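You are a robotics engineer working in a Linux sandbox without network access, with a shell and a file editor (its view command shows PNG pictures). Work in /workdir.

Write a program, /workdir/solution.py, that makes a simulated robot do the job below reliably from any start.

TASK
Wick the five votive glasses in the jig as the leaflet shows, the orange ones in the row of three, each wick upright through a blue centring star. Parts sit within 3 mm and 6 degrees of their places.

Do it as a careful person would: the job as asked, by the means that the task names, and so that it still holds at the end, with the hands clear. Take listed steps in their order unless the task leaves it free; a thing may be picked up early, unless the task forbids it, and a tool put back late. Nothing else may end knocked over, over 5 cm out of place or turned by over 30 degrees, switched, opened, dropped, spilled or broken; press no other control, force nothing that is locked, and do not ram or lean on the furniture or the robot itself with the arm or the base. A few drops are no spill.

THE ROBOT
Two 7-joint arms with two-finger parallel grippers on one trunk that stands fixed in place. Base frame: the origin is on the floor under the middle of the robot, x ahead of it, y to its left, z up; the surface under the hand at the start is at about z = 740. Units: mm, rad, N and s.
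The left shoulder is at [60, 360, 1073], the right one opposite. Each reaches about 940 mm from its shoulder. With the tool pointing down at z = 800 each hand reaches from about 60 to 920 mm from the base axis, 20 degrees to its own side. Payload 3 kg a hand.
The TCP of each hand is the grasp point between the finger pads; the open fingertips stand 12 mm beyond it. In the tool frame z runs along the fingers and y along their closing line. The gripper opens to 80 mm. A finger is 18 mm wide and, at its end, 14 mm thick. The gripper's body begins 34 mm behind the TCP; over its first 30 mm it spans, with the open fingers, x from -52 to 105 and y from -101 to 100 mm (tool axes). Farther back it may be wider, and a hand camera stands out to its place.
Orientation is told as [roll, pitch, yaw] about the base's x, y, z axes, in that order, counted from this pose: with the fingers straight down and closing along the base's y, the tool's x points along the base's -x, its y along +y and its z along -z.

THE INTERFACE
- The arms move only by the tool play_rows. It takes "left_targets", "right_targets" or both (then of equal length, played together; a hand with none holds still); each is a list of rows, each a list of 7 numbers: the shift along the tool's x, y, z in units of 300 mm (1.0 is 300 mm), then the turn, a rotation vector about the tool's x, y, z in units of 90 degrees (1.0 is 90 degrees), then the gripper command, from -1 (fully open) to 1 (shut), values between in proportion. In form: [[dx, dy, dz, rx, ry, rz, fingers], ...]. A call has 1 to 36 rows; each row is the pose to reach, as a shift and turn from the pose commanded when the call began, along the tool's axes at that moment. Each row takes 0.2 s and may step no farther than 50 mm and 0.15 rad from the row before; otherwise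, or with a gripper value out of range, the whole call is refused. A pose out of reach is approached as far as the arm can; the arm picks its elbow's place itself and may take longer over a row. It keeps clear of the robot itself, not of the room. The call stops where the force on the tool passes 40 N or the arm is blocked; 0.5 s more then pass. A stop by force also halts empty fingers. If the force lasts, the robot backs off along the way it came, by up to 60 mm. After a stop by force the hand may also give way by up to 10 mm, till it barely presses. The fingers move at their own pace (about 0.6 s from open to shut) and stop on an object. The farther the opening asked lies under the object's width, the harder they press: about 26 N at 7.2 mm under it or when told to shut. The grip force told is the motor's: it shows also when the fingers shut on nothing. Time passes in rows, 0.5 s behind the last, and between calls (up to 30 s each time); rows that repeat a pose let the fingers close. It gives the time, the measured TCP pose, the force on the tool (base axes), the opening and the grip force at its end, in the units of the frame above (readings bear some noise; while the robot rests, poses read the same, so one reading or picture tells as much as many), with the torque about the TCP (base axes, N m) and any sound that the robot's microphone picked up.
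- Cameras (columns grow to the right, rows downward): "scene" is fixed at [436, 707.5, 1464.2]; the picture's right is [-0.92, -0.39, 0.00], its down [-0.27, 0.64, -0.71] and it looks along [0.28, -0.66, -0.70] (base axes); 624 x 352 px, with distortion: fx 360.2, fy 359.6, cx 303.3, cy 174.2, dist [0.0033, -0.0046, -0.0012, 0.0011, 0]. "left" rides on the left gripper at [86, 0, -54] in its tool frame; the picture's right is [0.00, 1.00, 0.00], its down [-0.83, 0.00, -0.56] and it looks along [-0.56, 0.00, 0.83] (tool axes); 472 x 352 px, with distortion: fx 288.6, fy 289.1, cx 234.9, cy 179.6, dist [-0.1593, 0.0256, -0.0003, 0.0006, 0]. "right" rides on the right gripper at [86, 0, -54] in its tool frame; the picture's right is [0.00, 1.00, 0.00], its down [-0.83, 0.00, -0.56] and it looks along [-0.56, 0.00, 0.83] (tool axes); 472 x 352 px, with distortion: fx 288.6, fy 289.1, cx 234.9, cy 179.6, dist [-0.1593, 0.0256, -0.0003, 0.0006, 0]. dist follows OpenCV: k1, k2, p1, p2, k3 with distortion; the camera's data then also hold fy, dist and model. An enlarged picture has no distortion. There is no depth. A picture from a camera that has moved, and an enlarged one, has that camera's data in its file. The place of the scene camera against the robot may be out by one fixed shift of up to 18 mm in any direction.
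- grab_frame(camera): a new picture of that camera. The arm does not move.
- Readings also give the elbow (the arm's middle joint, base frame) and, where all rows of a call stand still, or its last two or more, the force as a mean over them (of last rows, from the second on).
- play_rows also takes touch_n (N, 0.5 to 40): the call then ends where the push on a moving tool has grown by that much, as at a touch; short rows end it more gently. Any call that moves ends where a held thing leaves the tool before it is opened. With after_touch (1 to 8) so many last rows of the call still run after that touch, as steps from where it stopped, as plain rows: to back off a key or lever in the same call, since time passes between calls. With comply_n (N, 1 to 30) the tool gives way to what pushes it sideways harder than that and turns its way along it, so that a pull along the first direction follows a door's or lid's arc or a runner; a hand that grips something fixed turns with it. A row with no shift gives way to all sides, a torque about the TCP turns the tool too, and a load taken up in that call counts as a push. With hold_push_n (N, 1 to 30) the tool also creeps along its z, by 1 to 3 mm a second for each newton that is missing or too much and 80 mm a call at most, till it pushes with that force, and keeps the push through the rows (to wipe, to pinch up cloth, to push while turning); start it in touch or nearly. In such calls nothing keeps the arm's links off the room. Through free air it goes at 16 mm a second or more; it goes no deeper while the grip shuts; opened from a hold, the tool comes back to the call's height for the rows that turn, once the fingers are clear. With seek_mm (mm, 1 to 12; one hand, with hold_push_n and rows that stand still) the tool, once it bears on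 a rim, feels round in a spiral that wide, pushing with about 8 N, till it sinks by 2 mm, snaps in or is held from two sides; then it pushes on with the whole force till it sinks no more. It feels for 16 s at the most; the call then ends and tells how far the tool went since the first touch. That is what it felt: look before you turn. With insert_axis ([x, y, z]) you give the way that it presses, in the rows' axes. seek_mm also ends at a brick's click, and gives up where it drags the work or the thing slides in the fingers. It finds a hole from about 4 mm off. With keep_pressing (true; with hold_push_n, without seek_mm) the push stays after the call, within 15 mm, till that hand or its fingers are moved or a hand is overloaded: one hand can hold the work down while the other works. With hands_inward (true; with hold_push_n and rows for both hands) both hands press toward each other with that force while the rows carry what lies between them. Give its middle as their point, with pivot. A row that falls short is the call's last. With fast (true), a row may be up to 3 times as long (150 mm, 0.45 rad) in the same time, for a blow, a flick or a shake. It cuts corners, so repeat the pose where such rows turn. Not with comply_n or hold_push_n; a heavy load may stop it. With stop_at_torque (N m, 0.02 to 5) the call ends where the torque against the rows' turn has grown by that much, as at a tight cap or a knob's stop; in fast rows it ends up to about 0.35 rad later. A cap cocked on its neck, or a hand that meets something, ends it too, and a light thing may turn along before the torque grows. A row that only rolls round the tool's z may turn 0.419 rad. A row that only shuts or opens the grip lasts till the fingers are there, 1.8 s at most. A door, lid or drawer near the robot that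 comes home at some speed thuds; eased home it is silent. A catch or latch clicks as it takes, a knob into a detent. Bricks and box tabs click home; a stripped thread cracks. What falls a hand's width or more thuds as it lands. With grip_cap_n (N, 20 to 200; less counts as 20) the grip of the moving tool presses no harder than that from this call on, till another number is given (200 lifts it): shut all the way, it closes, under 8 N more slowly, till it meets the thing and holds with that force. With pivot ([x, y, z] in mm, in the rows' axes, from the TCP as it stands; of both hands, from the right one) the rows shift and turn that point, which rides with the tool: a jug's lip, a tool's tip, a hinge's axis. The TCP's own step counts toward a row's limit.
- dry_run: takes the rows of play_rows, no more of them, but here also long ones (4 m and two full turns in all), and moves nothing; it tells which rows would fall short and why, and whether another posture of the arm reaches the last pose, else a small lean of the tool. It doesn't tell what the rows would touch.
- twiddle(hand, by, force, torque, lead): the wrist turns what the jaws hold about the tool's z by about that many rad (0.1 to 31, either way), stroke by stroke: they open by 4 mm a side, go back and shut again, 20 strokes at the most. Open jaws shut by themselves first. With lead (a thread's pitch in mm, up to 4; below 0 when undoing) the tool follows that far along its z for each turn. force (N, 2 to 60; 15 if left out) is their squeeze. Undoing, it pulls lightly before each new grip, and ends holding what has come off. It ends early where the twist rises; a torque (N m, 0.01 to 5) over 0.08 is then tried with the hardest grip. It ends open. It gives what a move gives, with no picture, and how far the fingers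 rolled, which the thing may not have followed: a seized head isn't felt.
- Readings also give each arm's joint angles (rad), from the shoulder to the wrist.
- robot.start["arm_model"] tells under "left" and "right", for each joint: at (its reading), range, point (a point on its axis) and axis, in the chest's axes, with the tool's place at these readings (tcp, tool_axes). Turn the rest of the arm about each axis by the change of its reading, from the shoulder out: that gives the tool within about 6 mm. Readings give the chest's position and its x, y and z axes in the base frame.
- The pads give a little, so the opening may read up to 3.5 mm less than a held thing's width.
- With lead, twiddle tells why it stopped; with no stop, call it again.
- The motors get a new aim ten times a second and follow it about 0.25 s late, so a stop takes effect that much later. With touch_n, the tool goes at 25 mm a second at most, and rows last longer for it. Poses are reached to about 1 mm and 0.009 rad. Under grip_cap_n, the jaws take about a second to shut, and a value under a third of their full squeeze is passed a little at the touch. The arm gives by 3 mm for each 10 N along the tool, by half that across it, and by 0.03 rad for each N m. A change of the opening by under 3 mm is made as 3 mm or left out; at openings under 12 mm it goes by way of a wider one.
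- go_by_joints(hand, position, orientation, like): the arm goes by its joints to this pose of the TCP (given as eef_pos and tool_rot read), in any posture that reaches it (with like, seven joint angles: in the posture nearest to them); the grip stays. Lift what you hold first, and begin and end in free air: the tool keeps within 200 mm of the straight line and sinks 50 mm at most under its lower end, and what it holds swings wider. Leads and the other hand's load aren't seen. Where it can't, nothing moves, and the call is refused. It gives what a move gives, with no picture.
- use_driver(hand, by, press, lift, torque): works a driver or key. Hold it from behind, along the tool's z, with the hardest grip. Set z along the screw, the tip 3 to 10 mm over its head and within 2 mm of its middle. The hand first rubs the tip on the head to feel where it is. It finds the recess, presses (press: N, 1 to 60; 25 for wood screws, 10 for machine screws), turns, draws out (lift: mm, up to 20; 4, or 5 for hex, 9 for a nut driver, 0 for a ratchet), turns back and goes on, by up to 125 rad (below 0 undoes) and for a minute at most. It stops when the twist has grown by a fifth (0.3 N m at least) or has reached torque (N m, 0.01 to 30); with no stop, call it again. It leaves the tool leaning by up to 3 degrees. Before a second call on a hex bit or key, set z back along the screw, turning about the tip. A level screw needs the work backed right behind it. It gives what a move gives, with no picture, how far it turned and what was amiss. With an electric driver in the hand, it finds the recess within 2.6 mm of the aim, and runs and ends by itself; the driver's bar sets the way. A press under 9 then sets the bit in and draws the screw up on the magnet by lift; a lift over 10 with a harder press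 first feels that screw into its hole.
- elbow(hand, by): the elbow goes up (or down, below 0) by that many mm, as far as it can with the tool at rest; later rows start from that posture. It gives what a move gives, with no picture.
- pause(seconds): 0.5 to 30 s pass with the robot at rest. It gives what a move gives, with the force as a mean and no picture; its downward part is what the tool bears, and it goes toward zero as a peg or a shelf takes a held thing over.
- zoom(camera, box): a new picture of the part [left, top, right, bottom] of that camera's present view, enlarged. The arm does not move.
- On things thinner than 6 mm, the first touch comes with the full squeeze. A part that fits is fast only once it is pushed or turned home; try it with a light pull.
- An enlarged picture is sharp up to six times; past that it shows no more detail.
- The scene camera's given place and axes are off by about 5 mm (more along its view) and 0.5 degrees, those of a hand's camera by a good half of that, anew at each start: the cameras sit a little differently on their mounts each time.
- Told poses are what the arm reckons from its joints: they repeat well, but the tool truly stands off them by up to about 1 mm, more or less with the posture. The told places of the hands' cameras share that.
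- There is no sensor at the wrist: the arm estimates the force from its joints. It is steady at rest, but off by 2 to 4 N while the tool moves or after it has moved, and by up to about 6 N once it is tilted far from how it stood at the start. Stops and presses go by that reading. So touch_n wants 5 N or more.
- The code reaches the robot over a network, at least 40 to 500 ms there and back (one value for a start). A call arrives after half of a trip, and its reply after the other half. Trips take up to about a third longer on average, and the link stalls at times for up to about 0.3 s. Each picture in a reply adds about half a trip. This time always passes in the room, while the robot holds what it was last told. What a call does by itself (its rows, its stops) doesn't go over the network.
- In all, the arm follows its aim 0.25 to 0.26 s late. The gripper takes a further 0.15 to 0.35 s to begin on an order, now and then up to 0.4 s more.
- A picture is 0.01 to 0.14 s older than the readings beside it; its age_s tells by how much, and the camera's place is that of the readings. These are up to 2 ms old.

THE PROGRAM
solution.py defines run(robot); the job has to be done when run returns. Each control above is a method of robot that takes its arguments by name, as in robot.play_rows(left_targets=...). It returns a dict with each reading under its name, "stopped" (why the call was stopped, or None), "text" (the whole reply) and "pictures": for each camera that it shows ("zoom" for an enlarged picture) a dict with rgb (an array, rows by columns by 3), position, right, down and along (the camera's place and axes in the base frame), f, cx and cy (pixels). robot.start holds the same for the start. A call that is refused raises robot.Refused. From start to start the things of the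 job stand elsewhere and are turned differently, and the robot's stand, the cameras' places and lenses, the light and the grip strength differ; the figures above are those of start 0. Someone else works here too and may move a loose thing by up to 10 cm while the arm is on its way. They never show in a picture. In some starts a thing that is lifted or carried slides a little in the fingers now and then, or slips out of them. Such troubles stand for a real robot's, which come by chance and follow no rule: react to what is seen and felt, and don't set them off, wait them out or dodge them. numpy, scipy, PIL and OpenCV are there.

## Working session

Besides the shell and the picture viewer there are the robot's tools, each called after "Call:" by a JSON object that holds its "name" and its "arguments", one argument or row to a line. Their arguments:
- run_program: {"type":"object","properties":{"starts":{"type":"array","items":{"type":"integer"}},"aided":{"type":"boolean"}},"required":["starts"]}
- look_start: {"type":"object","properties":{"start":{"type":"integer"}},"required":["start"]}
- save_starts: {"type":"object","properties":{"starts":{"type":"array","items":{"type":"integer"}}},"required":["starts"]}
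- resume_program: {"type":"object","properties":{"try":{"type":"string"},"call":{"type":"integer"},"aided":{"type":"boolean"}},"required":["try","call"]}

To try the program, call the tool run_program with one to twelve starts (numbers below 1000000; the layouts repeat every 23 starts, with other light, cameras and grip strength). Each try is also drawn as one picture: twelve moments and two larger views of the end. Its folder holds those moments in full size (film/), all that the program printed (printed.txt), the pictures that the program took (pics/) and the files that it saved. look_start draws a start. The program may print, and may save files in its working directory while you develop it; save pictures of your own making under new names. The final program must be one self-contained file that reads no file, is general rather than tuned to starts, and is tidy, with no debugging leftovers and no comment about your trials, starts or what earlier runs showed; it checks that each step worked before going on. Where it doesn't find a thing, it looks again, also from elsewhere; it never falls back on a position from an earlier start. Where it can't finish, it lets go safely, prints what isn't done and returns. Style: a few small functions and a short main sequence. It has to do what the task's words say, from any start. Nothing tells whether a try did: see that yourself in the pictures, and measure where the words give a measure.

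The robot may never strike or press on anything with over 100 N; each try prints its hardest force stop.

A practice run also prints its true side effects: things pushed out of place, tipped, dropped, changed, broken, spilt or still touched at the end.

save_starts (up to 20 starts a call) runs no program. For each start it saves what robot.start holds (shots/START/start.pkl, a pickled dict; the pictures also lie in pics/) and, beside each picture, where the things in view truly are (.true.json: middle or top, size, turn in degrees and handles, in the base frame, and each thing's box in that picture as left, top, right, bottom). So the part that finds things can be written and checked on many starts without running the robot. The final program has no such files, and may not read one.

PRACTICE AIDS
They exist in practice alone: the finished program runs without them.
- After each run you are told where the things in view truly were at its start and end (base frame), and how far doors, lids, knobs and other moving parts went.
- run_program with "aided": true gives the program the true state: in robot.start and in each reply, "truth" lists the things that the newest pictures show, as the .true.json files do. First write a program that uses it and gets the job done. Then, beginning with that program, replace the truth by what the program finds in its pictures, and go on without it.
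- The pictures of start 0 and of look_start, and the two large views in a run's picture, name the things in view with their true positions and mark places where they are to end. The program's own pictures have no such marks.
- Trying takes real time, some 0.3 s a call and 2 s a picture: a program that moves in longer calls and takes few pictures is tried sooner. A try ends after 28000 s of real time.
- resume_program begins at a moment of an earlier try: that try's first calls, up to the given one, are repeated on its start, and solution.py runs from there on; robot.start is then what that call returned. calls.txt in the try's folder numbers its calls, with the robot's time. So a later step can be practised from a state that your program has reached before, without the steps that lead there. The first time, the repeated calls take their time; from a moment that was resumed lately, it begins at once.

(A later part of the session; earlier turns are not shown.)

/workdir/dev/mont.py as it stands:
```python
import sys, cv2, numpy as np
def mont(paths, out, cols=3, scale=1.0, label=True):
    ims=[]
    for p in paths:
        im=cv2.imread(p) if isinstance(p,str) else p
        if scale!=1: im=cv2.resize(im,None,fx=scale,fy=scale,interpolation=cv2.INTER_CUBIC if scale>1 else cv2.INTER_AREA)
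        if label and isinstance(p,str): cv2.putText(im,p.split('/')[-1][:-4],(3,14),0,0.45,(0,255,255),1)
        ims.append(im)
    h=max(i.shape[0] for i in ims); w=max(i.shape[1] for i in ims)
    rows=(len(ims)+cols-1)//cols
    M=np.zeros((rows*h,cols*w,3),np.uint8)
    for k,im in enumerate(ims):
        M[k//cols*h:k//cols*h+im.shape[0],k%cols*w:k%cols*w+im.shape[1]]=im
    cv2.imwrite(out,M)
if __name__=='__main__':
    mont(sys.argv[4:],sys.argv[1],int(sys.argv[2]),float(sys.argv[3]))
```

```bash
cd /workdir; cat src/d*.py src/e*.py
```

```text
# ---------------------------------------------------------------- finding things

CELL = 3.0
XS, YS = np.arange(280, 1100, CELL), np.arange(-640, 800, CELL)
GROUND = np.stack(np.meshgrid(XS, YS, [0.0], indexing="ij"), axis=-1)[:, :, 0]


def toned(view, kind):
    """1 where the picture has the thing's colour, 0 elsewhere, NaN behind the fingers."""
    layer = view.layers[kind.colour]
    return ((layer > kind.tone[0]) & (layer < kind.tone[1])) + 0 * layer


def find_slabs(views, kind, count):
    """Poses of the jig or the boards, by sliding their shape over a plan view."""
    tone, _ = agreed(np.array([sample(toned(v, kind), v.project(GROUND + UP * (TABLE + kind.height))) for v in views]))
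    tone = np.nan_to_num(2 * tone - 1)
    offsets = block(*[np.arange(-67, 68) * CELL] * 2, [0]).reshape(135, 135, 3)
    yaws, scores = np.radians(np.arange(0, 180, 3)), []
    for yaw in yaws:
        beyond = np.max((np.abs(offsets @ yawed(yaw)) - kind.pieces[0].max(axis=0))[..., :2], axis=-1)
        scores.append(cv2.filter2D(tone, -1, np.float32((beyond < 0) - 2.0 * ((beyond >= 0) & (beyond < 16)))))
    scores, slabs = np.array(scores), []
    for _ in range(count):
        k, i, j = np.unravel_index(np.argmax(scores), scores.shape)
        slabs.append(Pose(GROUND[i, j] + TABLE * UP, yawed(yaws[k])))
        scores[:, norm(GROUND - GROUND[i, j]) < 240] = -np.inf
    return slabs


def peaks(points, scores, least, apart):
    """The best points, strongest first, no two of them closer than apart in plan."""
    keep = scores > least
    points, found = points[keep][np.argsort(-scores[keep])], []
    while len(points):
        found.append(points[0])
        points = points[norm((points - points[0])[:, :2]) > apart]
    return found


def guesses(kind, middle, axis=UP):
    """Poses to start a fit from, for a part seen round this point."""
    if kind is WICK:
        return [Pose(middle - length * way, turn(swing(UP, way))) for way in (axis, -axis) if way[2] > -0.5 for length in (41, 31, 51)]
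    if kind is STAR:
        tilts, headings = grid([0, np.pi], np.radians(np.arange(0, 120, 20)))
    else:
        tilts, headings = (angles[7:] for angles in grid(np.radians([0, 35, 80]), np.radians(np.arange(0, 360, 45))))
    return [Pose(middle - R[:, 2] * kind.height / 2, R) for R in yawed(headings) @ turn(np.outer(tilts, [1, 0, 0]))]


def find_blobs(views, kind, points):
    """Guesses for each of those points that lie deep inside the thing's colour in the views."""
    covers = []
    for view in views:
        tone = toned(view, kind)
        blur = min(0.3 * kind.width * view.scale(view.camera.p * [1, 1, 0] + BOARD * UP), 20)
        covers.append(sample(cv2.GaussianBlur(np.nan_to_num(tone), (0, 0), blur) + 0 * tone, view.project(points)))
    cover, seen = agreed(np.array(covers), 0.3)
    score = (cover + np.nansum(covers, axis=0) / np.maximum(seen, 1)) / 2
    return [guesses(kind, spot) for spot in peaks(points, score * (seen > 1), 0.3, 44)]


def find_stems(views, points, axes):
    """Guesses for each of those points through which a thin pale line runs along one of the axes in the views."""
    scores = []
    for axis in axes:
        strengths = []
        for view in views:
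            pixels, local = np.moveaxis(np.indices(view.raw.shape[:2])[::-1], 0, -1), axis @ view.camera.R
            normals = unit(view.f * local[:2] - (pixels - view.centre) * local[2]) @ QUARTER_TURN
            lines = stem_gauge(view, view.camera.p * [1, 1, 0] + BOARD * UP)(pixels, normals)
            lines = cv2.GaussianBlur(np.minimum(lines, 0.15), (0, 0), 0.8)
            strengths.append(np.mean([sample(lines, view.project(points + step * axis)) for step in range(-28, 36, 7)], axis=0))
        strength, seen = agreed(np.array(strengths))
        scores.append(np.nan_to_num(strength) * (seen > 1))
    spots = peaks(np.c_[points, np.asarray(axes)[np.argmax(scores, axis=0)]], np.max(scores, axis=0), 0.015, 25)
    return [guesses(WICK, spot[:3], spot[3:]) for spot in spots[:8]]


def recognise(views, kind, starts, freedom=ANYHOW):
    """The best fit from several starting poses, with a glass turned so that its mouth is where it shows."""
    fits = [fit(views, kind, start, (10, 6, 3, 1.5), freedom) for start in starts]
    pose, quality = fit(views, kind, max(fits, key=lambda f: f[1])[0], (2, 1, 1), freedom)
    if kind in GLASSES:
        turned = fit(views, kind, pose.nudged([0, 0, 60, np.pi, 0, 0]), (1,), freedom)[0]
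        pose = max(pose, turned, key=lambda p: mouth_evidence(views, p))
    return pose if kind is STAR else pose.levelled(), quality


def find_parts(views, kind, ground):
    """All that looks like a part of this kind over these points of the ground, as (part, quality), the clearest first."""
    if kind is WICK:
        groups = find_stems(views, ground + 41 * UP, [UP]) + find_stems(views, ground + 6 * UP, circle(1, 0, 24)[:12])[:3]
    else:
        heights = kind.height / 2 + np.arange(-11, 50 if kind is STAR else 12, 7)
        groups = find_blobs(views, kind, np.concatenate([ground + height * UP for height in heights]))
    fits = [recognise(showing(views, starts[0].p), kind, starts) for starts in groups]
    return [(Part(kind, pose), quality) for pose, quality in sorted(fits, key=lambda entry: -entry[1])]


def showing(views, point):
    return [view for view in views if np.isfinite(sample(view.raw, view.project(point[None]))).all()] or views


def sits(kind, pose, place):
    """Whether a part in this pose counts as sitting at the place."""
    offset, spin = pose.p - place.p, np.arctan2(*(place.R.T @ pose.R)[1::-1, 0])
    aside, above = (3.5, 4.5) if kind in GLASSES else (2, 2.5)
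    aligned = kind is not STAR or abs(np.degrees(wrap(spin, THIRDS[1]))) < 4.5
    return aligned and norm(offset[:2]) < aside and abs(offset[2]) < above and pose.tilt < 4


def find_at(views, kind, place):
    """The part that stands at its place in the jig, or askew close to it; None if there is none."""
    freedom, least, least_askew = {WICK: (2, 0.38, 0.72), STAR: (6, 0.6, 0.6)}.get(kind, (3, 0.3, 0.5))
    pose, quality = fit(views, kind, place, (5, 3, 1.5, 1, 1), ANYHOW[:freedom])
    if quality > least:
        return Part(kind, pose, views[0].hand, sits(kind, pose, place))
    ways = circle(1, 0, 12)
    starts = [place.shifted(11 * way) for way in ways[::2]] if kind is WICK else guesses(kind, place.p + (kind.height / 2 + 8) * UP)[:6]
    starts += [Pose(place.p + 4 * UP - 0.12 * kind.height * way, turn(0.006 * kind.height * np.cross(UP, way)) @ place.R) for way in ways]
    pose, quality = recognise(views, kind, starts)
    return Part(kind, pose, views[0].hand, sits(kind, pose, place)) if quality > least_askew else None


# ---------------------------------------------------------------- one arm

SHUT = 0.0
REST = {"left": (440.0, 530.0, 1100.0), "right": (620.0, -320.0, 1110.0)}


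class Hand:
    """One arm with its gripper and camera."""

    def __init__(self, robot, side):
        self.robot, self.side, self.lens = robot, side, robot.start["pictures"][side]
        model = robot.start["arm_model"][side]
        self.shoulder = np.add(robot.start["chest position"], model["point"][0])
        self.roll_sense = np.sign(np.dot(model["axis"][6], model["tool_axes"][2]))
        self.roll_range = model["range"][6]
        self.note(robot.start)
        lens_axes = Rotation.from_matrix(np.c_[self.lens["right"], self.lens["down"], self.lens["along"]])
        self.told_mount = self.mount = self.pose.inverse() @ Pose(np.array(self.lens["position"]), lens_axes.as_matrix())
        self.opening = 80.0     # as last ordered
        self.grey = 0.0         # the camera's colour cast
        self.wall = -525.0      # the y of the wall on the right, at its nearest
        self.jig = None         # where this hand sees the jig
        self.load = None        # the part that it holds, posed in the tool's frame

    def note(self, reply):
        axes = Rotation.from_euler("xyz", reply[self.side + "_tool_rot"]).as_matrix() @ POINTING_DOWN
        self.pose, self.width = Pose(np.array(reply[self.side + "_eef_pos"], float), axes), reply[self.side + "_width"]
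        self.joints = list(reply[self.side + "_joint angles"])

    def posture(self, poses):
        """With the elbow up: the span from shoulder to wrist, the least y of the elbow, and the wrist's twist, bend and roll."""
        upper, fore, z = 326.6, 392.7, poses.axis
        flange = poses.p - 207 * z - self.shoulder
        forearm = flange
        for _ in range(7):
            outward = unit(forearm - dot(forearm, z)[..., None] * z)
            wrist = flange - 88 * outward
            span, level = norm(wrist), unit(wrist * [1, 1, 0])
            dip = np.arccos(np.clip((span ** 2 + fore ** 2 - upper ** 2) / (2 * span * fore), -1, 1))
            slope = (np.arcsin(wrist[..., 2] / span) - dip - 0.212)[..., None]
            forearm = np.cos(slope) * level + np.sin(slope) * UP
        twist = np.arccos(np.clip(dot(np.cross(outward, z), np.cross(UP, level)), -1, 1))
        roll = self.roll_sense * np.arctan2(dot(poses.R[..., 1], outward), -dot(poses.R[..., 0], outward))
        ahead = dot(wrist, level) - fore * np.cos(slope[..., 0] + 0.212)
        elbow = self.shoulder[1] + np.minimum(ahead * level[..., 1], ahead - 82.5)
        return span, elbow, twist, np.arccos(np.clip(dot(forearm, z), -1, 1)), wrap(roll - np.mean(self.roll_range))

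    def strain(self, poses):
        """How awkward the poses are for the arm; infinite where they are out of reach."""
        span, elbow, twist, bend, roll = self.posture(poses)
        spare_roll = np.ptp(self.roll_range) / 2 - np.abs(roll)
        apart = REST["left"][1] - poses.p[..., 1] if self.side == "right" else poses.p[..., 1] - REST["right"][1]
        wrist = poses.p[..., 1] - 250 * np.maximum(poses.axis[..., 1] - 0.2, 0)
        spares = np.array([(apart - 230) / 30, (np.minimum(wrist, elbow) - self.wall - 133) / 30, (705 - span) / 70, (span - 280) / 60,
                           (2.2 - twist) / 1.2, (bend - 0.25) / 0.3, (2.8 - bend) / 0.4, (spare_roll - 0.25) / 0.7])
        return np.where(spares.min(axis=0) > 0, 2 * np.sum(np.maximum(1 - spares, 0) ** 2, axis=0) + 0.03 * roll ** 2, np.inf)

    def path(self, start, goal, shares):
        """Poses on the way to the goal, rolling round the side on which the wrist has room."""
        rolls = [self.posture(blend(start, goal, np.linspace(0, 1, 25), way))[-1] for way in (False, True)]
        return blend(start, goal, shares, np.abs(np.diff(rolls[0])).max() > max(np.pi, np.abs(np.diff(rolls[1])).max()))

    def play(self, path, **options):
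        """Move through the poses, and tell why the arm stopped short, if it did."""
        local = self.pose.inverse() @ path
        rows = np.c_[local.p / 300, Rotation.from_matrix(local.R).as_rotvec() / (np.pi / 2),
                     np.full(len(local.p), 1 - self.opening / 40)]
        reply = self.robot.play_rows(**{self.side + "_targets": rows.tolist()}, **options)
        self.note(reply)
        if self.load and self.width < self.load.kind.width / 3:
            lost, self.load = self.load, None
            raise Trouble(f"the {lost.kind.name} has slipped out of the fingers")
        return reply["stopped"]

    def glide(self, goal, step=40.0, **options):
        """Move in a straight line, starting and ending gently. Gives None, or why the arm stopped short."""
        turns = self.path(self.pose, goal, np.linspace(0, 1, 25)).R
        angle = 24 * Rotation.from_matrix(np.swapaxes(turns[:-1], 1, 2) @ turns[1:]).magnitude().max()
        count = int(max(norm(goal.p - self.pose.p) / step, angle / 0.12)) + 3
        pace = np.minimum(np.minimum(np.arange(count) + 1, count - np.arange(count)), 2.5)
        path = self.path(self.pose, goal, np.cumsum(pace) / pace.sum())
        for rows in np.array_split(np.arange(count), count // (36 if options else 13) + 1):
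            stopped = self.play(path[rows], **options)
            if stopped:
                return stopped
            if abs(self.joints[2]) > 0.3 and not options:
                self.square_elbow()

    def square_elbow(self):
        """The elbow wanders sideways as the hand rolls, and a wall is near: bring it back over the arm."""
        like = [self.joints[0] + self.joints[2], self.joints[1], 0.0, *self.joints[3:]]
        angles = Rotation.from_matrix(self.pose.R @ POINTING_DOWN).as_euler("xyz")
        with contextlib.suppress(self.robot.Refused):
            self.note(self.robot.go_by_joints(hand=self.side, position=self.pose.p.tolist(), orientation=angles.tolist(), like=like))

    def move(self, goal, step=40.0, **options):
        """Glide to the goal and make sure of having arrived."""
        stopped = self.glide(goal, step, **options)
        if not stopped and norm(goal.p - self.pose.p) > 2.5:
            stopped = self.glide(goal, step, **options)
        if stopped or norm(goal.p - self.pose.p) > 5:
            raise Trouble(f"the {self.side} hand stopped short: {stopped or 'out of reach'}")

    def wiggle(self, radius):
        """Press down and go round a small circle, so that the held thing finds its way into a hole."""
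        shifts = np.r_[circle(radius, 0, 10), np.zeros((3, 3))]
        self.play(self.pose[None][[0] * len(shifts)].shifted(shifts), hold_push_n=12, insert_axis=(-UP @ self.pose.R).tolist())

    def grip(self, opening):
        self.opening = opening
        self.play(self.pose[None][[0] * 3])

    def picture(self, point=None, radius=None):
        """The camera's whole view, or an enlarged one of what lies within radius of a point."""
        size = np.array(self.lens["rgb"].shape[1::-1])
        half = centre = size / 2
        if point is not None:
            x, y, depth = (self.pose @ self.told_mount).inverse().carry(point[None])[0]
            ray = np.array([x, y]) / depth
            bent = ray * np.polyval([self.lens["dist"][1], self.lens["dist"][0], 1], ray @ ray)
            half = half * np.clip(radius * self.lens["f"] / depth / half[1], 1 / 6, 1)
            centre = np.clip(bent * self.lens["f"] + [self.lens["cx"], self.lens["cy"]], half, size - half)
        box = np.round(np.r_[centre - half, centre + half]).astype(int).tolist()
        return View(self, self.robot.zoom(camera=self.side, box=box)["pictures"]["zoom"])
```

```bash
cd /workdir; cat src/f*.py src/g*.py src/h*.py
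```

```text
# ---------------------------------------------------------------- planning

APPROACH = 45.0
RELEASE = 12.0
SPINS = np.radians(np.arange(0, 360, 15))
HAND_BODY = np.r_[block([-25, -8, 8, 25], np.linspace(-100, 100, 13), [-34]),
                  block([-32, 32], np.linspace(-100, 100, 9), [-65, -100]),
                  block([-52], [-35, -12, 12, 35], [-40, -60, -80]),
                  block([50, 72, 91], [-14, 0, 14], [-45]), block([109], [-14, 0, 14], [-69]),
                  np.concatenate([circle(50, z, 10) for z in (-130, -180, -230, -280)])]
FINGER_POINTS = np.r_[block([-9, 0, 9], [0, 7, 14], [12]), block([-10, 10], [0, 18], [-5]), block([-12, 12], [25], [-23])]


def cells(points):
    return (points[..., :2] - [XS[0], YS[0]]) / CELL


def stamp(heights, points):
    """Raise the height map under a convex thing to the thing's top."""
    cover = np.zeros(heights.shape, np.uint8)
    cv2.fillConvexPoly(cover, cv2.convexHull(np.round(cells(points)[:, ::-1]).astype(np.int32)), 1)
    heights[cover > 0] = np.maximum(heights[cover > 0], points[:, 2].max())


class Relief:
    """A height map of everything that a hand has to keep clear of."""

    def __init__(self, ground, parts=()):
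        heights = ground.copy()
        for part in parts:
            for piece in [cylinder(6, 0, 82), WICK.pieces[0]] if part.kind is WICK else part.kind.pieces:
                stamp(heights, part.pose.carry(piece))
        self.widened = {margin: cv2.dilate(heights, cv2.getStructuringElement(cv2.MORPH_ELLIPSE, (2 * margin + 1,) * 2))
                        for margin in (0, 1, 3, 7)}

    def height(self, points, margin=0):
        """The height under the points, with everything widened by so many cells."""
        index = np.clip(np.round(cells(points)).astype(int), 0, [len(XS) - 1, len(YS) - 1])
        return self.widened[margin][index[..., 0], index[..., 1]]

    def clearance(self, points, margin):
        return np.min(points[..., 2] - self.height(points, margin), axis=-1)

    def crowding(self, tools, opening):
        """The cost of having the hand at these poses; infinite where it would touch something."""
        points = tools.carry(hand_points(opening))
        tight, loose = self.clearance(points, 1), self.clearance(points, 3)
        return np.where(tight > 1, 0.3 * np.clip(6 - loose, 0, 8), np.inf)


def hand_points(opening):
    finger = FINGER_POINTS + [0, opening / 2, 0]
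    return np.r_[HAND_BODY, finger, finger * [1, -1, 1]]


def effort(hand, tools, relief, opening):
    """The cost of working at these tool poses: reach, lean and nearness to other things."""
    cost = hand.strain(tools) + ((180 - tools.tilt) / 25) ** 2 + (tools.R[..., 2, 1] / 0.25) ** 2
    possible = np.isfinite(cost)
    cost[possible] += relief.crowding(tools[possible], opening)
    return cost


def backed_off(tools, distance):
    return tools.shifted(-distance * tools.axis)


def grasps(kind, width):
    """Tool poses in a part's frame, by style (rows) and by spin about the part's axis (columns), and the styles' costs.
    The fingers close across the part, or on its two ends if width is its height."""
    if width == kind.height:
        quarter_turns = turn([[0, 0, np.pi / 2], [0, 0, -np.pi / 2]])
        styles = Pose(np.array([[-16, 0, width / 2]] * 2), hand_axes(0.0, np.pi / 2) @ quarter_turns)
        costs = np.zeros(2)
    else:
        steepest, shallowest = {STAR: (30, 3), WICK: (90, 12)}.get(kind, (140, 6))
        pitch, height, back = grid(np.radians(np.arange(-steepest, steepest + 1, 10)), kind.grips, np.arange(0, shallowest + 1, 3))
        styles = backed_off(Pose(np.outer(height, UP), hand_axes(0 * pitch, pitch)), back[:, None])
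        fits_in = styles.inverse().carry(np.concatenate(kind.pieces))[..., 2].min(axis=1) > -31
        styles, costs = styles[fits_in], (0.2 * back + 0.02 * (kind is WICK) * (kind.height - height))[fits_in]
    return Pose(np.zeros((len(SPINS), 3)), yawed(SPINS)) @ styles[:, None], costs


def best_grasp(hand, part, width, opening, goals, relief):
    """The cheapest grasp with which the hand can take the part and put it at one of the goals; None if there is none."""
    options, extra = grasps(part.kind, width)
    tools = part.pose @ options
    costs = effort(hand, tools, relief, opening) + extra[:, None]
    costs += 0.3 * effort(hand, backed_off(tools, APPROACH), relief, opening)
    if part.kind is not STAR:
        costs[costs > costs.min(axis=1, keepdims=True)] = np.inf
    best = (np.inf, None)
    for index in zip(*np.unravel_index(np.argsort(costs, axis=None), costs.shape)):
        if costs[index] >= best[0]:
            break
        cost = costs[index] + np.min(effort(hand, goals @ options[index], relief, width + RELEASE))
        best = min(best, (cost, options[index]), key=lambda b: b[0])
    return best[1]


def viewpoints(hand, point, distance, count, relief):
    """Tool poses from which the camera sees the point from well-separated directions."""
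    yaw, pitch, aside = grid(SPINS, [-0.3, -0.1, 0.1, 0.3, 0.5], [0, 0.3])
    axes = hand_axes(yaw, pitch)
    lens = hand.mount.p + (hand.mount.axis + aside[:, None] * hand.mount.R[:, 1]) * distance
    tools = Pose(point - (axes @ lens[..., None])[..., 0], axes)
    sight = unit((tools @ hand.mount).p - point)
    hidden = relief.clearance(point + sight[:, None] * np.arange(60, distance, 10)[:, None], 3) < 8
    costs = hand.strain(tools) + 3 * hidden + 3 * aside + 2 * pitch ** 2 + 10 * (sight[:, 2] - 0.85) ** 2
    costs[relief.clearance(tools.carry(hand_points(80)), 7) < 20] = np.inf
    roll, chosen = hand.posture(tools)[-1], []
    for _ in range(count):
        near = sum(np.maximum(0.7 - norm(sight - sight[k]), 0) ** 2 for k in chosen)
        far = np.abs(roll - (roll[chosen[-1]] if chosen else hand.posture(hand.pose)[-1]))
        chosen.append(np.argmin(costs + 25 * near + 0.15 * far))
    if not np.isfinite(costs[chosen]).all():
        raise Trouble(f"the {hand.side} hand cannot look there")
    return [tools[k] for k in sorted(chosen, key=lambda k: abs(roll[k] - roll[chosen[0]]))]


# ---------------------------------------------------------------- knowing the table

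SURVEY = {"left": [(620, 50, 1120, -0.35), (560, 250, 1120, -0.35), (690, 250, 1100, -0.35), (690, 480, 1100, -0.35),
                   (560, 500, 1120, -0.35)],
          "right": [(560, -250, 1100, -0.35), (690, -250, 1080, -0.35), (720, -300, 990, 0.1), (720, -130, 990, 0.1),
                    (620, -30, 1100, -0.35)]}
CONVINCING = 0.5


class Bench:
    """The two hands, and what they know of the table: its relief, the loose parts and what stands in each pocket."""

    def __init__(self, robot):
        self.left, self.right = self.hands = [Hand(robot, side) for side in ("left", "right")]
        self.ground = np.full(GROUND.shape[:2], TABLE + 150)
        self.far_edge = None
        self.unsure = True      # whether the table has to be looked over again
        self.mishaps = (Trouble, robot.Refused)
        self.loose = []
        self.stacks = [[None] * 3 for _ in POCKETS]

    def other(self, hand):
        return self.right if hand is self.left else self.left

    def parts(self):
        return [part for part in sum(self.stacks, self.loose) if part]

    def relief(self, without=None):
        return Relief(self.ground, [part for part in self.parts() if part is not without])

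    def lacking(self):
        return [f"{kind.name} in pocket {slot + 1}" for slot, stack in enumerate(self.stacks)
                for kind, part in zip(STACKS[slot], stack) if not (part and part.seated)]

    def forget(self, part):
        self.loose = [other for other in self.loose if other is not part]
        self.stacks = [[None if other is part else other for other in stack] for stack in self.stacks]

    def cruise(self, hand, goal):
        """The height at which the hand and its load pass over everything on the way to the goal."""
        way = hand.path(hand.pose, goal, np.linspace(0, 1, 60))
        points = way.carry(hand_points(hand.opening))
        if hand.load:
            load = (way @ hand.load.pose).carry(np.concatenate(hand.load.kind.pieces))
            points = np.concatenate([points, load - hand.load.kind.sag * UP], axis=1)
        lack = 12 - self.relief().clearance(points, 7)
        return np.max(way.p[:, 2] + lack, where=lack > 0, initial=TABLE)

    def rise(self, hand):
        """Go straight up until the hand is clear."""
        hand.move(hand.pose.shifted(max(self.cruise(hand, hand.pose) - hand.pose.p[2], 1) * UP))

    def travel(self, hand, goal):
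        """Up, across and down to the goal."""
        cruise = self.cruise(hand, goal)
        for pose in (hand.pose, goal):
            if cruise > pose.p[2]:
                hand.move(pose.shifted((cruise - pose.p[2]) * UP))
        hand.move(goal)

    def park(self, hand):
        if norm(hand.pose.p - REST[hand.side]) > 10:
            self.travel(hand, Pose(np.array(REST[hand.side]), hand_axes(0.0)))

    def visit(self, hand, poses):
        """Take the open hand to each of the poses in turn, with the other one out of the way."""
        self.park(self.other(hand))
        hand.opening = 80
        for pose in poses:
            self.travel(hand, pose)
            yield

    def look(self, hand, point, radius, count, distance=230):
        """Enlarged views of a place from several sides."""
        poses = viewpoints(hand, point, distance, count, self.relief())
        return [hand.picture(point, radius) for _ in self.visit(hand, poses)]

    def survey(self):
        """Look over the whole table with both hands, and find the jig, the boards and all loose parts."""
        views = []
        for hand in self.hands:
            poses = [Pose(np.array(place[:3], float), hand_axes(0.0, place[3])) for place in SURVEY[hand.side]]
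            own = [hand.picture() for _ in self.visit(hand, poses)]
            hand.grey = table_colour(own)
            views += own
        jig = find_slabs(views, JIG, 1)[0]
        for hand in self.hands[::-1]:
            own = [view for view in views if view.hand is hand]
            if not hand.jig or fit(own, JIG, hand.jig, (2,), NOT_AT_ALL)[1] < 0.55:
                self.calibrate(hand, jig, own)
        boards = [fit(views, TRAY, board, (10, 5, 2), ON_THE_LEVEL)[0] for board in find_slabs(views, TRAY, 2)]
        self.map_ground(sorted(boards, key=lambda board: board.p[1]))
        self.loose = []
        for kind in (*GLASSES, WICK, STAR):
            self.search(kind, views)
        self.unsure = False

    def calibrate(self, hand, jig, views):
        """Fit the jig's place and the camera's mount together, from views all round the jig."""
        views, found = views + self.look(hand, jig.p + 30 * UP, 175, 4, 330), []
        for half_turn in (0, np.pi):
            hand.mount = hand.told_mount
            pose, _ = fit(views, JIG, jig.nudged(np.r_[np.zeros(5), half_turn]), (12, 6), ON_THE_LEVEL)
            found.append((*fit(views, JIG, pose, (8, 5, 3, 2, 1.5, 1.5), ON_THE_LEVEL, calibrate=True), hand.mount))
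        pose, quality, mount = max(found, key=lambda entry: entry[1])
        hand.jig, hand.mount = (pose, mount) if quality > CONVINCING else (None, hand.told_mount)
        if not hand.jig:
            raise Trouble("the jig was not recognised")

    def map_ground(self, boards):
        """The table with the jig and the boards, the leaflet and the tub behind them, and the cloth and the wall on their right."""
        self.far_edge, self.right.wall = boards[0].p[0] + 140, boards[0].p[1] - 350
        behind, y = GROUND[..., 0] - self.far_edge, GROUND[..., 1]
        leaflet = np.maximum(behind - np.where(y > boards[0].p[1] - 25, 26, 80), 0) / 0.56
        tub = 95 * ((behind > 25) & (y > boards[1].p[1] - 55))
        cloth = 50 * ((abs(behind + 130) < 95) & (y < boards[0].p[1] - 126))
        self.ground = TABLE + np.max([leaflet, tub, cloth], axis=0)
        for kind, pose in ((TRAY, boards[0]), (TRAY, boards[1]), (JIG, self.left.jig)):
            stamp(self.ground, pose.carry(kind.pieces[0]))

    def collect(self, views, kind, centre, radius):
        """Add the parts of a kind that the views show round a centre to the loose ones. Gives the doubtful places."""
        ground = GROUND[(norm(GROUND - centre * [1, 1, 0]) < radius) & (GROUND[..., 0] < self.far_edge + 10)]
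        doubtful = []
        for part, quality in find_parts(views, kind, ground + np.outer(Relief(self.ground).height(ground), UP)):
            if not any(part.overlaps(other) for other in self.parts()):
                (self.loose if quality > (0.6 if kind is WICK else 0.4) else doubtful).append(part)
        return [part.middle for part in doubtful]

    def search(self, kind, views):
        """Find the parts of a kind in the views. While any is missing, look closer: at doubtful places, then everywhere."""
        patches = block(np.arange(self.far_edge - 70, 380, -160), np.arange(-320, 560, 160), [BOARD])
        patches = sorted(patches, key=lambda patch: norm(patch - self.left.jig.p))
        for place in self.collect(views, kind, self.left.jig.p, 650)[:3] + patches:
            if sum(part.kind is kind for part in self.parts()) < sum(kind in stack for stack in STACKS):
                with contextlib.suppress(Trouble):
                    self.collect(self.look(self.left if place[1] > 0 else self.right, place, 120, 3, 260), kind, place, 125)

    def locate(self, hand, part):
        """Measure a loose part's pose from close by."""
        kind, around = part.kind, np.arange(-24, 25, 3)
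        views = self.look(hand, part.middle, 45 if kind is STAR else 62, 3)
        points = part.middle + block(around, around, [-8, 0, 8])
        groups = find_stems(views, points, [part.pose.axis]) if kind is WICK else find_blobs(views, kind, points)
        pose, quality = recognise(views, kind, sum(groups[:1], [part.pose]))
        if quality < CONVINCING:
            raise Trouble(f"the {kind.name} is not where it was seen")
        part.pose, part.seen_by = pose, hand

    def inspect(self, hand, slot, count):
        """See what stands in a pocket, up to the given layer. Gives the place of each layer."""
        pocket = hand.jig.carry(POCKETS)[slot] * [1, 1, 0]
        views = self.look(hand, pocket + UP * (775, 805, 810)[count - 1], 66, 2)
        jig, quality = fit(views, JIG, hand.jig, (8, 4, 2, 1), ON_THE_LEVEL[:2])
        if quality > CONVINCING and norm(jig.p - hand.jig.p) > 4:
            self.left.jig = self.right.jig = None
            raise Trouble("the jig has moved")
        axis, places = jig.carry(POCKETS)[slot] * [1, 1, 0], []
        for layer, kind in enumerate(STACKS[slot][:count]):
            places.append(Pose(axis + kind.seat * UP, jig.R))
            self.stacks[slot][layer] = part = find_at(views, kind, places[-1])
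            if part:
                self.loose = [other for other in self.loose if not part.overlaps(other)]
                axis = part.pose.p * [1, 1, 0] if layer == 0 else axis
        return places


def table_colour(views):
    """The colour cast of a camera, from the bare grey strip of table in front of the boards."""
    strip = block(np.arange(370, 440, 10), np.arange(-400, 600, 10), [TABLE])
    colours = np.concatenate([sample(view.raw, view.project(strip)) for view in views])
    return np.nanmedian(colours - colours[:, 1:2], axis=0)


# ---------------------------------------------------------------- handling parts

TOUCH = 9.0


def spun(pose, kind):
    """All the poses in which a part counts as standing at this one."""
    spins = THIRDS if kind is STAR else SPINS
    return pose @ Pose(np.zeros((len(spins), 3)), yawed(spins))


def free_spots(relief, count):
    """Clear places on the front of the table, which both hands reach."""
    spots = block(np.arange(460, 560, 20), np.arange(-60, 260, 20), [TABLE])
    room = ndimage.distance_transform_edt(relief.widened[0] <= TABLE) * CELL
    room = room[tuple(np.round(cells(spots)).astype(int).T)]
    scores = np.minimum(room, 130) - 0.1 * norm(spots - [520, 40, TABLE])
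    return np.array(peaks(spots, np.where(room > 50, scores, 0), 0, 70)[:count])


def standing(relief):
    """Poses in which a part can be stood aside."""
    spots = free_spots(relief, 6)
    return Pose(np.repeat(spots, len(SPINS), axis=0), np.tile(yawed(SPINS), (len(spots), 1, 1)))


def lying(relief):
    """Poses in which a glass can be laid aside, with its mouth to the left or right, where it is easy to take."""
    spots = free_spots(relief, 2)
    spot, heading, spin = grid(np.arange(len(spots)), np.radians([-30, 0, 30, 150, 180, 210]), SPINS)
    axes = yawed(heading) @ turn([np.pi / 2, 0, 0]) @ yawed(spin)
    return Pose(spots[spot] + 25 * UP - 30 * axes[..., 2], axes)


@dataclass
class Move:
    """How a hand is to take a part, and the poses at which it may put it down."""
    hand: Hand
    width: float
    opening: float
    grasp: Pose
    goals: Pose


def plan(bench, part, placer, place):
    """The best next move for a part: to its place, or else aside, upright if that can be done; None if no hand can take it."""
    kind, relief, hands = part.kind, bench.relief(without=part), (placer, bench.other(placer))
    choices = [(placer, spun(place, kind))] if place and part.pose.tilt < 35 else []
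    choices += [(hand, standing(relief)) for hand in hands]
    choices += [(hand, lying(relief)) for hand in hands if kind in GLASSES]
    spans = [(kind.width, 20), (kind.width, 10)] + [(kind.height, 14)] * (kind in GLASSES)
    for (width, slack), (hand, goals) in itertools.product(spans, choices):
        grasp = best_grasp(hand, part, width, width + slack, goals, relief)
        if grasp:
            return Move(hand, width, width + slack, grasp, goals)


def pick(bench, part, move):
    hand, kind, tool = move.hand, part.kind, part.pose @ move.grasp
    hand.opening = move.opening
    bench.travel(hand, backed_off(tool, APPROACH))
    if fit([hand.picture(part.middle, 62)], kind, part.pose, (3, 1.5), ANYHOW[:2])[1] < 0.3:
        raise Trouble(f"the {kind.name} has been moved")
    hand.move(tool, touch_n=TOUCH)
    hand.grip(SHUT)
    if not max(move.width - 5.5, 0.75) < hand.width < move.width + 2.5:
        raise Trouble(f"the fingers missed the {kind.name}")
    bench.forget(part)
    hand.load = Part(kind, move.grasp.inverse())


def put(bench, hand, goals):
    """Carry the held part to the handiest of the goals, lower it until it bears, and let go."""
    part, relief = hand.load, bench.relief()
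    opening = hand.width + RELEASE
    goal = goals[np.argmin(effort(hand, goals @ part.pose.inverse(), relief, opening))]
    tool = goal @ part.pose.inverse()
    hover = 12 + part.kind.sag - relief.clearance(goal.carry(np.concatenate(part.kind.pieces)), 1)
    bench.travel(hand, tool.shifted(hover * UP))
    hand.glide(tool.shifted(-UP), 4, touch_n=TOUCH)
    into_pocket = part.kind in GLASSES and goal.p[2] > TABLE + 10 and goal.tilt < 5
    for radius in (1, 2, 3):
        if into_pocket and hand.pose.p[2] > tool.p[2] + 3:
            hand.wiggle(radius)
    if hand.pose.p[2] > tool.p[2] + part.kind.sag + 2:
        raise Trouble(f"the {part.kind.name} did not go down all the way")
    hand.grip(opening)
    hand.load, part.pose = None, goal
    bench.loose.append(part)
    bench.rise(hand)


def shift(bench, part, placer, place=None):
    """Move a part one step: to its place if that can be done at once, else aside. False if no hand can take it."""
    move = plan(bench, part, placer, place)
    for _ in bench.hands:
        if move and move.hand is not part.seen_by:
            bench.locate(move.hand, part)
            move = plan(bench, part, placer, place)
    if move:
        pick(bench, part, move)
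        put(bench, move.hand, move.goals)
    return bool(move)


def fetch(bench, parts, placer, place):
    """Move one of the parts toward the place, or else clear away something that lies next to the first of them."""
    near = [other for other in bench.loose if other not in parts and norm(other.middle - parts[0].middle) < 150]
    near.sort(key=lambda other: norm(other.middle - parts[0].middle))
    if not (any(shift(bench, part, placer, place) for part in parts) or any(shift(bench, part, placer) for part in near)):
        raise Trouble(f"no hand can take the {parts[0].kind.name}")


def let_go(bench):
    """Set down what is still held, open the hands and take them clear."""
    for hand in bench.hands:
        with contextlib.suppress(*bench.mishaps):
            if hand.load:
                put(bench, hand, standing(bench.relief()))
        hand.load = None
        with contextlib.suppress(*bench.mishaps):
            if hand.opening == SHUT:
                hand.grip(hand.width + 14)
            bench.park(hand)


# ---------------------------------------------------------------- the job

def placer_for(bench, kind, slot):
    """The hand that serves a pocket: the one on the part's side of the table, unless the pocket is too far for it."""
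    hand = bench.left if kind in GLASSES else bench.right
    point = hand.jig.carry(POCKETS)[slot] * [1, 1, 0] + (kind.seat + kind.grips[0]) * UP
    axes = hand_axes(*grid(SPINS, np.radians([-20, -10, 0, 10, 20])))
    return hand if hand.strain(Pose(point + 0 * axes[..., 0], axes)).min() < 1.5 else bench.other(hand)


def advance(bench, slot, count):
    """Inspect a pocket and make one move toward having its first layers right. True if they already are."""
    kinds = STACKS[slot]
    hand = placer_for(bench, kinds[count - 1], slot)
    places = bench.inspect(hand, slot, count)
    stack = bench.stacks[slot]
    layer = next((layer for layer in range(count) if not (stack[layer] and stack[layer].seated)), None)
    if layer is None:
        return True
    kind, place = kinds[layer], places[layer]
    in_the_way = [part for part in stack[layer:] + bench.loose if part and norm((part.middle - place.p)[:2]) < 40]
    parts = sorted(in_the_way, key=lambda part: part.middle[2])[-1:]
    parts = parts or sorted((part for part in bench.loose if part.kind is kind), key=lambda part: part.pose.tilt + 0.1 * part.pose.p[0])
    if not parts:
        raise Trouble(f"no {kind.name} was found")
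    fetch(bench, parts, hand, place if parts[0].kind is kind and len(in_the_way) < 2 else None)
    return False


def stand_up(bench):
    """Make one move toward having all glasses stand, before the jig fills and hems them in. True if no more can be done."""
    return not any(shift(bench, part, bench.left) for part in bench.loose if part.kind in GLASSES and part.pose.tilt > 35)


def persist(bench, step, *arguments):
    """Repeat a step until it reports success, recovering from mishaps. False if it never does."""
    for _ in range(14):
        try:
            if bench.unsure:
                let_go(bench)
                bench.survey()
            if step(bench, *arguments):
                return True
        except bench.mishaps as trouble:
            print(trouble)
            bench.unsure = True
    return False


def run(robot):
    bench = Bench(robot)
    persist(bench, stand_up)
    rounds = (1, 2, 3, 3)   # glasses, wicks, stars, and a last check of everything
    done = all(persist(bench, advance, slot, layers) for layers in rounds for slot in range(len(POCKETS)))
    let_go(bench)
    print("All five glasses are wicked." if done else f"Not done: {', '.join(bench.lacking())}")
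```

```bash
cd /workdir; cat dev/wrap.py; cat dev/mk.sh; cat dev/x_drop.py; cat dev/lib.py; cat dev/sm dev/rg; cat dev/ed.py; ls runs
```

```text
# ==== development wrapper
import pickle as _pk, time as _time, traceback as _tb
np.set_printoptions(precision=2, suppress=True, linewidth=220)
_CMD = {}; _ERR = []; _LOG = None; _VIEWS = []; _EV = []; _TRUTH = []; _N = [0]; _T = [0]
def _log(*a):
    _LOG.write(f'[{_N[0]} {_T[0]:.0f}s] ' + ' '.join(str(x) for x in a) + '\n'); _LOG.flush()
def _ps(p):
    return f'{np.round(p.p,1)} ax{np.round(p.axis,3)*100} yaw{np.degrees(np.arctan2(p.R[1,0],p.R[0,0])):.1f}'
class _Spy:
    def __init__(s, r): s.r = r; s.start = r.start; s.Refused = r.Refused
    def __getattr__(s, n):
        def f(**k):
            o = getattr(s.r, n)(**k); _N[0] += 1; _T[0] = o.get('t', _T[0])
            if n == 'zoom': _TRUTH.append(o.get('truth'))
            else:
                side = k.get('hand') or ('left' if 'left_targets' in k else 'right')
                opt = {a: b for a, b in k.items() if 'targets' not in a}
                if side + '_eef_pos' in o:
                    now = Pose(np.array(o[side + '_eef_pos']), Rotation.from_euler('xyz', o[side + '_tool_rot']).as_matrix() @ POINTING_DOWN)
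                    if n == 'play_rows' and not o['stopped'] and side in _CMD:
                        row = np.array(k[side + '_targets'][-1]); _CMD[side] = _CMD[side].nudged(np.r_[row[:3] * 300, row[3:6] * np.pi / 2])
                    elif n == 'go_by_joints': _CMD[side] = Pose(np.array(k['position']), Rotation.from_euler('xyz', k['orientation']).as_matrix() @ POINTING_DOWN); opt = ''
                    else: _CMD[side] = now
                    _ERR.append((side, n, *(now.p - _CMD[side].p), o[side + '_elbow'][1]))
                    _log('   .', n[:4], side[0], len(k.get(side + '_targets', [])), o[side + '_eef_pos'], np.degrees(o[side + '_tool_rot']).round(0), 'w', o[side + '_width'], 'F', o[side + '_ft_force'], 'q', np.round(o[side + '_joint angles'], 1), opt or '', ('STOP ' + str(o['stopped'])) if o['stopped'] else '')
                ex = [l for l in o['text'].split('\n') if not any(l.startswith(x) for x in ('t:', 'left_', 'right_', 'right joints', 'left joints', 'chest', 'truth')) and l.strip()]
                if any(w in o['text'].lower() for w in ('sound', 'heard', 'thud', 'click', 'short')) or False: _log('   text:', ex)
            return o
        return f
_vi = View.__init__
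def _vinit(self, hand, picture):
    _vi(self, hand, picture); self.id = len(_VIEWS)
    _VIEWS.append(dict(side=hand.side, p=hand.pose.p, R=hand.pose.R, width=hand.width, f=picture['f'], cx=picture['cx'], cy=picture['cy'], png=cv2.imencode('.png', picture['rgb'])[1], call=_N[0], truth=_TRUTH[-1] if _TRUTH else None))
View.__init__ = _vinit
_depth = [0]
def _hook(name):
    f = globals()[name]
    def g(views, kind, start, *a, **k):
        _depth[0] += 1
        try: o = f(views, kind, start, *a, **k)
        finally: _depth[0] -= 1
        if not _depth[0]:
            first = start[0] if isinstance(start, list) else start
            _EV.append(dict(fn=name, views=[v.id for v in views], kind=kind.name, p0=first.p, R0=first.R, p=o[0].p, R=o[0].R, q=o[1], call=_N[0]))
            _log(f'  {name}#{len(_EV)-1}', kind.name, 'v', [v.id for v in views], _ps(o[0]), 'd', np.round(o[0].p - first.p, 1), f'q{o[1]:.2f}', _vs(kind, o[0]) if name == 'recognise' and o[1] > 0.4 else '')
        return o
    globals()[name] = g
_hook('fit'); _hook('recognise')
def _trace(name, show):
    f = globals()[name]
    def g(*a, **k):
        _log(name.upper(), show(*a, **k))
        try: return f(*a, **k)
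        except Trouble as e: _log('!! TROUBLE in', name, e); raise
    globals()[name] = g
_trace('advance', lambda b, s, c, *a: f'slot {s} count {c}')
_trace('pick', lambda b, p, m: f'{m.hand.side} {p.kind.name} {m.width:.0f}/{m.opening:.0f} {_ps(p.pose)} tool {_ps(p.pose @ m.grasp)} theta {180-m.grasp.tilt:.0f}')
_trace('put', lambda b, h, g, *a: f'{h.side} {len(g.p)} goals {_ps(g[0])}')
_sv = Bench.survey; _NREC = [0]
def _survey(self):
    _NREC[0] += 1; _log('SURVEY')
    if _NREC[0] > _MAXREC: raise RuntimeError('too many recoveries')
    _sv(self); _log('LOOSE', *[f'{p.kind.name[0]}{p.middle.round().astype(int)}/{p.pose.tilt:.0f}' for p in self.loose])
Bench.survey = _survey
_MAXREC = 7
_co = Bench.collect
def _collect(self, views, kind, centre, radius):
    if radius < 200: _log('SEARCH', kind.name, centre.round())
    return _co(self, views, kind, centre, radius)
Bench.collect = _collect
def _vs(kind, pose):
    mid = pose.carry(np.array([[0, 5.4 * (kind is STAR), kind.height / 2]]))
    if kind is STAR: mid = np.array([pose.carry(np.array([[0, 5.4, 10.5]]) @ R.T)[0] for R in yawed(THIRDS)])
    c = [(norm(m - t['centre']), m - t['centre'], t) for t in (_TRUTH[-1] or []) for m in mid if kind.name.split()[-1] in t['name'] and (kind is not WICK or 'star' not in t['name']) and 'jig' not in t['name']]
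    if not c: return ''
    _, d, t = min(c, key=lambda x: x[0])
    return f"err {np.round(d,1)} tilt {pose.tilt:.1f}/{t['tilt']}" + (f" spin {np.degrees(wrap(np.arctan2(pose.R[1,0],pose.R[0,0])-np.radians(t['yaw']),THIRDS[1])):.1f}" if kind is STAR else '')
_bi = Bench.__init__; _B = []
def _binit(self, robot): _bi(self, robot); _B.append(self)
Bench.__init__ = _binit
_run = run
def run(robot):
    global _LOG
    _LOG = open('log.txt', 'w'); t0 = _time.process_time()
    try: _run(_Spy(robot))
    except Exception: _log('CRASH', _tb.format_exc()); print('CRASH', _tb.format_exc()[-120:])
    _log('END cpu', round(_time.process_time() - t0), 'min elbow', min(e[-1] for e in _ERR))
    _pk.dump(dict(err=_ERR, views=_VIEWS, ev=_EV, hands={h.side: dict(grey=h.grey, mp=h.mount.p, mR=h.mount.R, tp=h.told_mount.p, tR=h.told_mount.R, jig=h.jig and (h.jig.p, h.jig.R)) for h in _B[0].hands}), open('data.pkl', 'wb'))
def print(*a): _log('PRINT', *a)
#!/bin/sh
cd /workdir; cat src/*.py > solution.py; [ "$1" = final ] || cat dev/wrap.py $1 >> solution.py; python3 -m py_compile solution.py && wc -l solution.py

def _run(robot):
    bench = Bench(robot); recover(bench)
    jig = bench.right.jig
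    spots = [np.array([520., -60, 740]), np.array([500., 60, 740]), jig.p + [0, -20, 30], np.array([bench.far_edge - 200, -250, 754]), np.array([620., 235, 754])]
    wicks = [p for p in bench.loose if p.kind is WICK]
    for spot, high in zip(spots, (45, 90, 45, 60, 60)):
        try:
            part = [p for p in bench.loose if p.kind is WICK and p.pose.p[0] > bench.far_edge - 70][0]; hand = bench.right
            bench.locate(hand, part)
            hand, grasp, goals = plan(bench, part, hand, None)
            pick(bench, hand, part, grasp)
            tool = Pose(spot + (74 + high) * UP, hand.pose.R)
            way = unit((tool.p - hand.pose.p) * [1, 1, 0])
            bench.travel(hand, tool.shifted(-90 * way))
            local = hand.pose.inverse() @ tool[None][[0] * 5].shifted(np.outer([-75, -45, -15, 15, 30], way))
            rows = np.c_[local.p / 300, np.zeros((5, 3)), [1, 0.4, 0.4, 0.4, 0.4]]
            hand.note(robot.play_rows(right_targets=rows.tolist())); hand.load = None; hand.opening = 24
            hand.move(hand.pose.shifted(40 * UP))
            _log('DROPPED at', spot)
            bench.look(hand, spot, 130, 3, 260)
            _log('TRUTH', [(t['centre'], t['tilt'], t['yaw']) for t in _TRUTH[-1] if t['name'] == 'votive wick'])
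        except Trouble as e:
            _log('!!', e); recover(bench)
    bench.survey()
import pickle, sys, glob, time, types
sys.path.insert(0,'/workdir/dev')
exec(compile(''.join(open(f).read() for f in sorted(glob.glob('/workdir/src/*.py'))),'all','exec'))
from mont import mont
np.set_printoptions(precision=2, suppress=True, linewidth=190)
LENS=Pose(np.array([86.0, 0, -54]), Rotation.from_matrix([[0, -0.8267, -0.5627], [1, 0, 0], [0, -0.5627, 0.8267]]).as_matrix())
STARTS=(0,1,3,4,6,7,9,12,15,18)
def old(s,mounts=True):
    import shape0
    D=pickle.load(open(f'/workdir/data/{s}.pkl','rb')); M=pickle.load(open('/workdir/data/mounts2.pk','rb'))
    H={}
    for side in ('left','right'):
        g=shape0.gains([v for v in D['views'] if v['side']==side and v['tag']=='survey'])
        H[side]=types.SimpleNamespace(side=side,width=80,grey=-np.log(g).astype(np.float32),mount=LENS.nudged(M[s,side][0]) if mounts else LENS,jig=Pose(M[s,side][1].p,M[s,side][1].R))
    V=[]
    for v in D['views']:
        h=H[v['side']]; h.pose=Pose(v['p'],v['R']); w=View(h,v['pic']); w.tag=v['tag']; w.point=v['point']; w.rgb=v['pic']['rgb']; V.append(w)
    return H,V,D['truth']
def draw(view,kind,pose,im=None):
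    im=cv2.cvtColor(view.rgb,cv2.COLOR_RGB2BGR) if im is None else im
    for P,n,g in features(view,kind,pose):
        for u in view.project(pose.carry(P)): cv2.circle(im,tuple(int(round(x*16)) for x in u),8,(0,255,255),-1,shift=4)
    return im
KINDS={k.name:k for k in (JIG,TRAY,ORANGE,GREEN,WICK,STAR)}
class Run:
    def __init__(s,name):
        s.D=D=pickle.load(open(f'/workdir/runs/{name}/data.pkl','rb')); s.H={}
        for side,h in D['hands'].items():
            s.H[side]=types.SimpleNamespace(side=side,grey=h['grey'],mount=Pose(h['mp'],h['mR']),told_mount=Pose(h['tp'],h['tR']),jig=h['jig'] and Pose(*h['jig']))
        s.ev=D['ev']
    def view(s,i):
        v=s.D['views'][i]; h=s.H[v['side']]; h.pose=Pose(v['p'],v['R']); h.width=v['width']
        rgb=cv2.imdecode(v['png'],1); w=View(h,dict(rgb=rgb,f=v['f'],cx=v['cx'],cy=v['cy'])); w.rgb=rgb; w.truth=v['truth']; w.id=i; return w
    def event(s,n):
        e=s.ev[n]; return [s.view(i) for i in e['views']],KINDS[e['kind']],Pose(e['p0'],e['R0']),Pose(e['p'],e['R']),e['q']
def layer_im(v,name,lo,hi):
    return cv2.cvtColor((np.clip((np.nan_to_num(v.layers[name])-lo)/(hi-lo),0,1)*255).astype(np.uint8),cv2.COLOR_GRAY2BGR)
def sheet(ims,cols,path='/tmp/a.png',scale=1):
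    ims=[cv2.resize(i,None,fx=scale,fy=scale,interpolation=cv2.INTER_AREA) if scale!=1 else i for i in ims]
    h=max(i.shape[0] for i in ims); w=max(i.shape[1] for i in ims); rows=-(-len(ims)//cols)
    o=np.zeros((rows*h,cols*w,3),np.uint8)
    for k,i in enumerate(ims): o[k//cols*h:k//cols*h+i.shape[0],k%cols*w:k%cols*w+i.shape[1]]=i
    cv2.imwrite(path,o)
def near(truth,name,p):
    c=[t for t in truth or [] if name in t['name']]
    return min(c,key=lambda t:norm(np.array(t['centre'])-p)) if c else None
#!/bin/sh
# summary of a run
grep -h 'TROUBLE in \(pick\|put\)\|PRINT\|CRASH\|END\|STOP\|text:\|PICK\|SEARCH\|Error' /workdir/runs/$1/log.txt | sed -e 's/ q \[[^]]*\]//' -e 's/  */ /g' -e 's/\[ /[/g' -e 's/\. / /g' -e 's/\.\]/]/g' -e 's/ax\[[^]]*\] //g' | cut -c1-${2:-200}
#!/bin/sh
# rg run from to [width]: log lines by call number
awk -v a=$2 -v b=$3 '{n=substr($1,2)+0} n>=a && n<=b' /workdir/runs/$1/log.txt | grep -v "${5:-recognise\|fit#}" | sed -e 's/  */ /g' -e 's/\[ /[/g' -e 's/\. / /g' -e 's/\.\]/]/g' -e 's/ F \[[^]]*\]//' | cut -c1-${4:-200}
def sub(f,a,b,n=1):
    f='/workdir/'+f; s=open(f).read(); assert s.count(a)>=1,(f,a); assert n==0 or s.count(a)==n,(f,a,s.count(a)); open(f,'w').write(s.replace(a,b))
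def between(f,a,b,new):
    f='/workdir/'+f; s=open(f).read(); i=s.index(a); j=s.index(b,i) if b else len(s); open(f,'w').write(s[:i]+new+s[j:])
002_start0
003_start0
004_start0
005_start0
005_start13
005_start3
005_start6
006_start0
006_start4
007_start1
007_start12
007_start15
007_start18
007_start3
007_start6
007_start7
007_start9
008_start1
009_start1
010_start1
011_start1
011_start3
012_start1
013_start1
013_start3
014_start1
014_start3
014_start4
014_start6
015_start1
015_start3
015_start4
015_start6
016_start1
016_start3
016_start7
016_start9
017_start0
017_start10
017_start11
017_start12
017_start2
017_start5
017_start7
017_start8
018_start0
018_start12
019_start0
019_start13
019_start14
019_start15
019_start16
019_start24
019_start26
019_start27
019_start29
019_start32
020_start17
020_start18
020_start19
020_start23
020_start38
020_start50
020_start55
```

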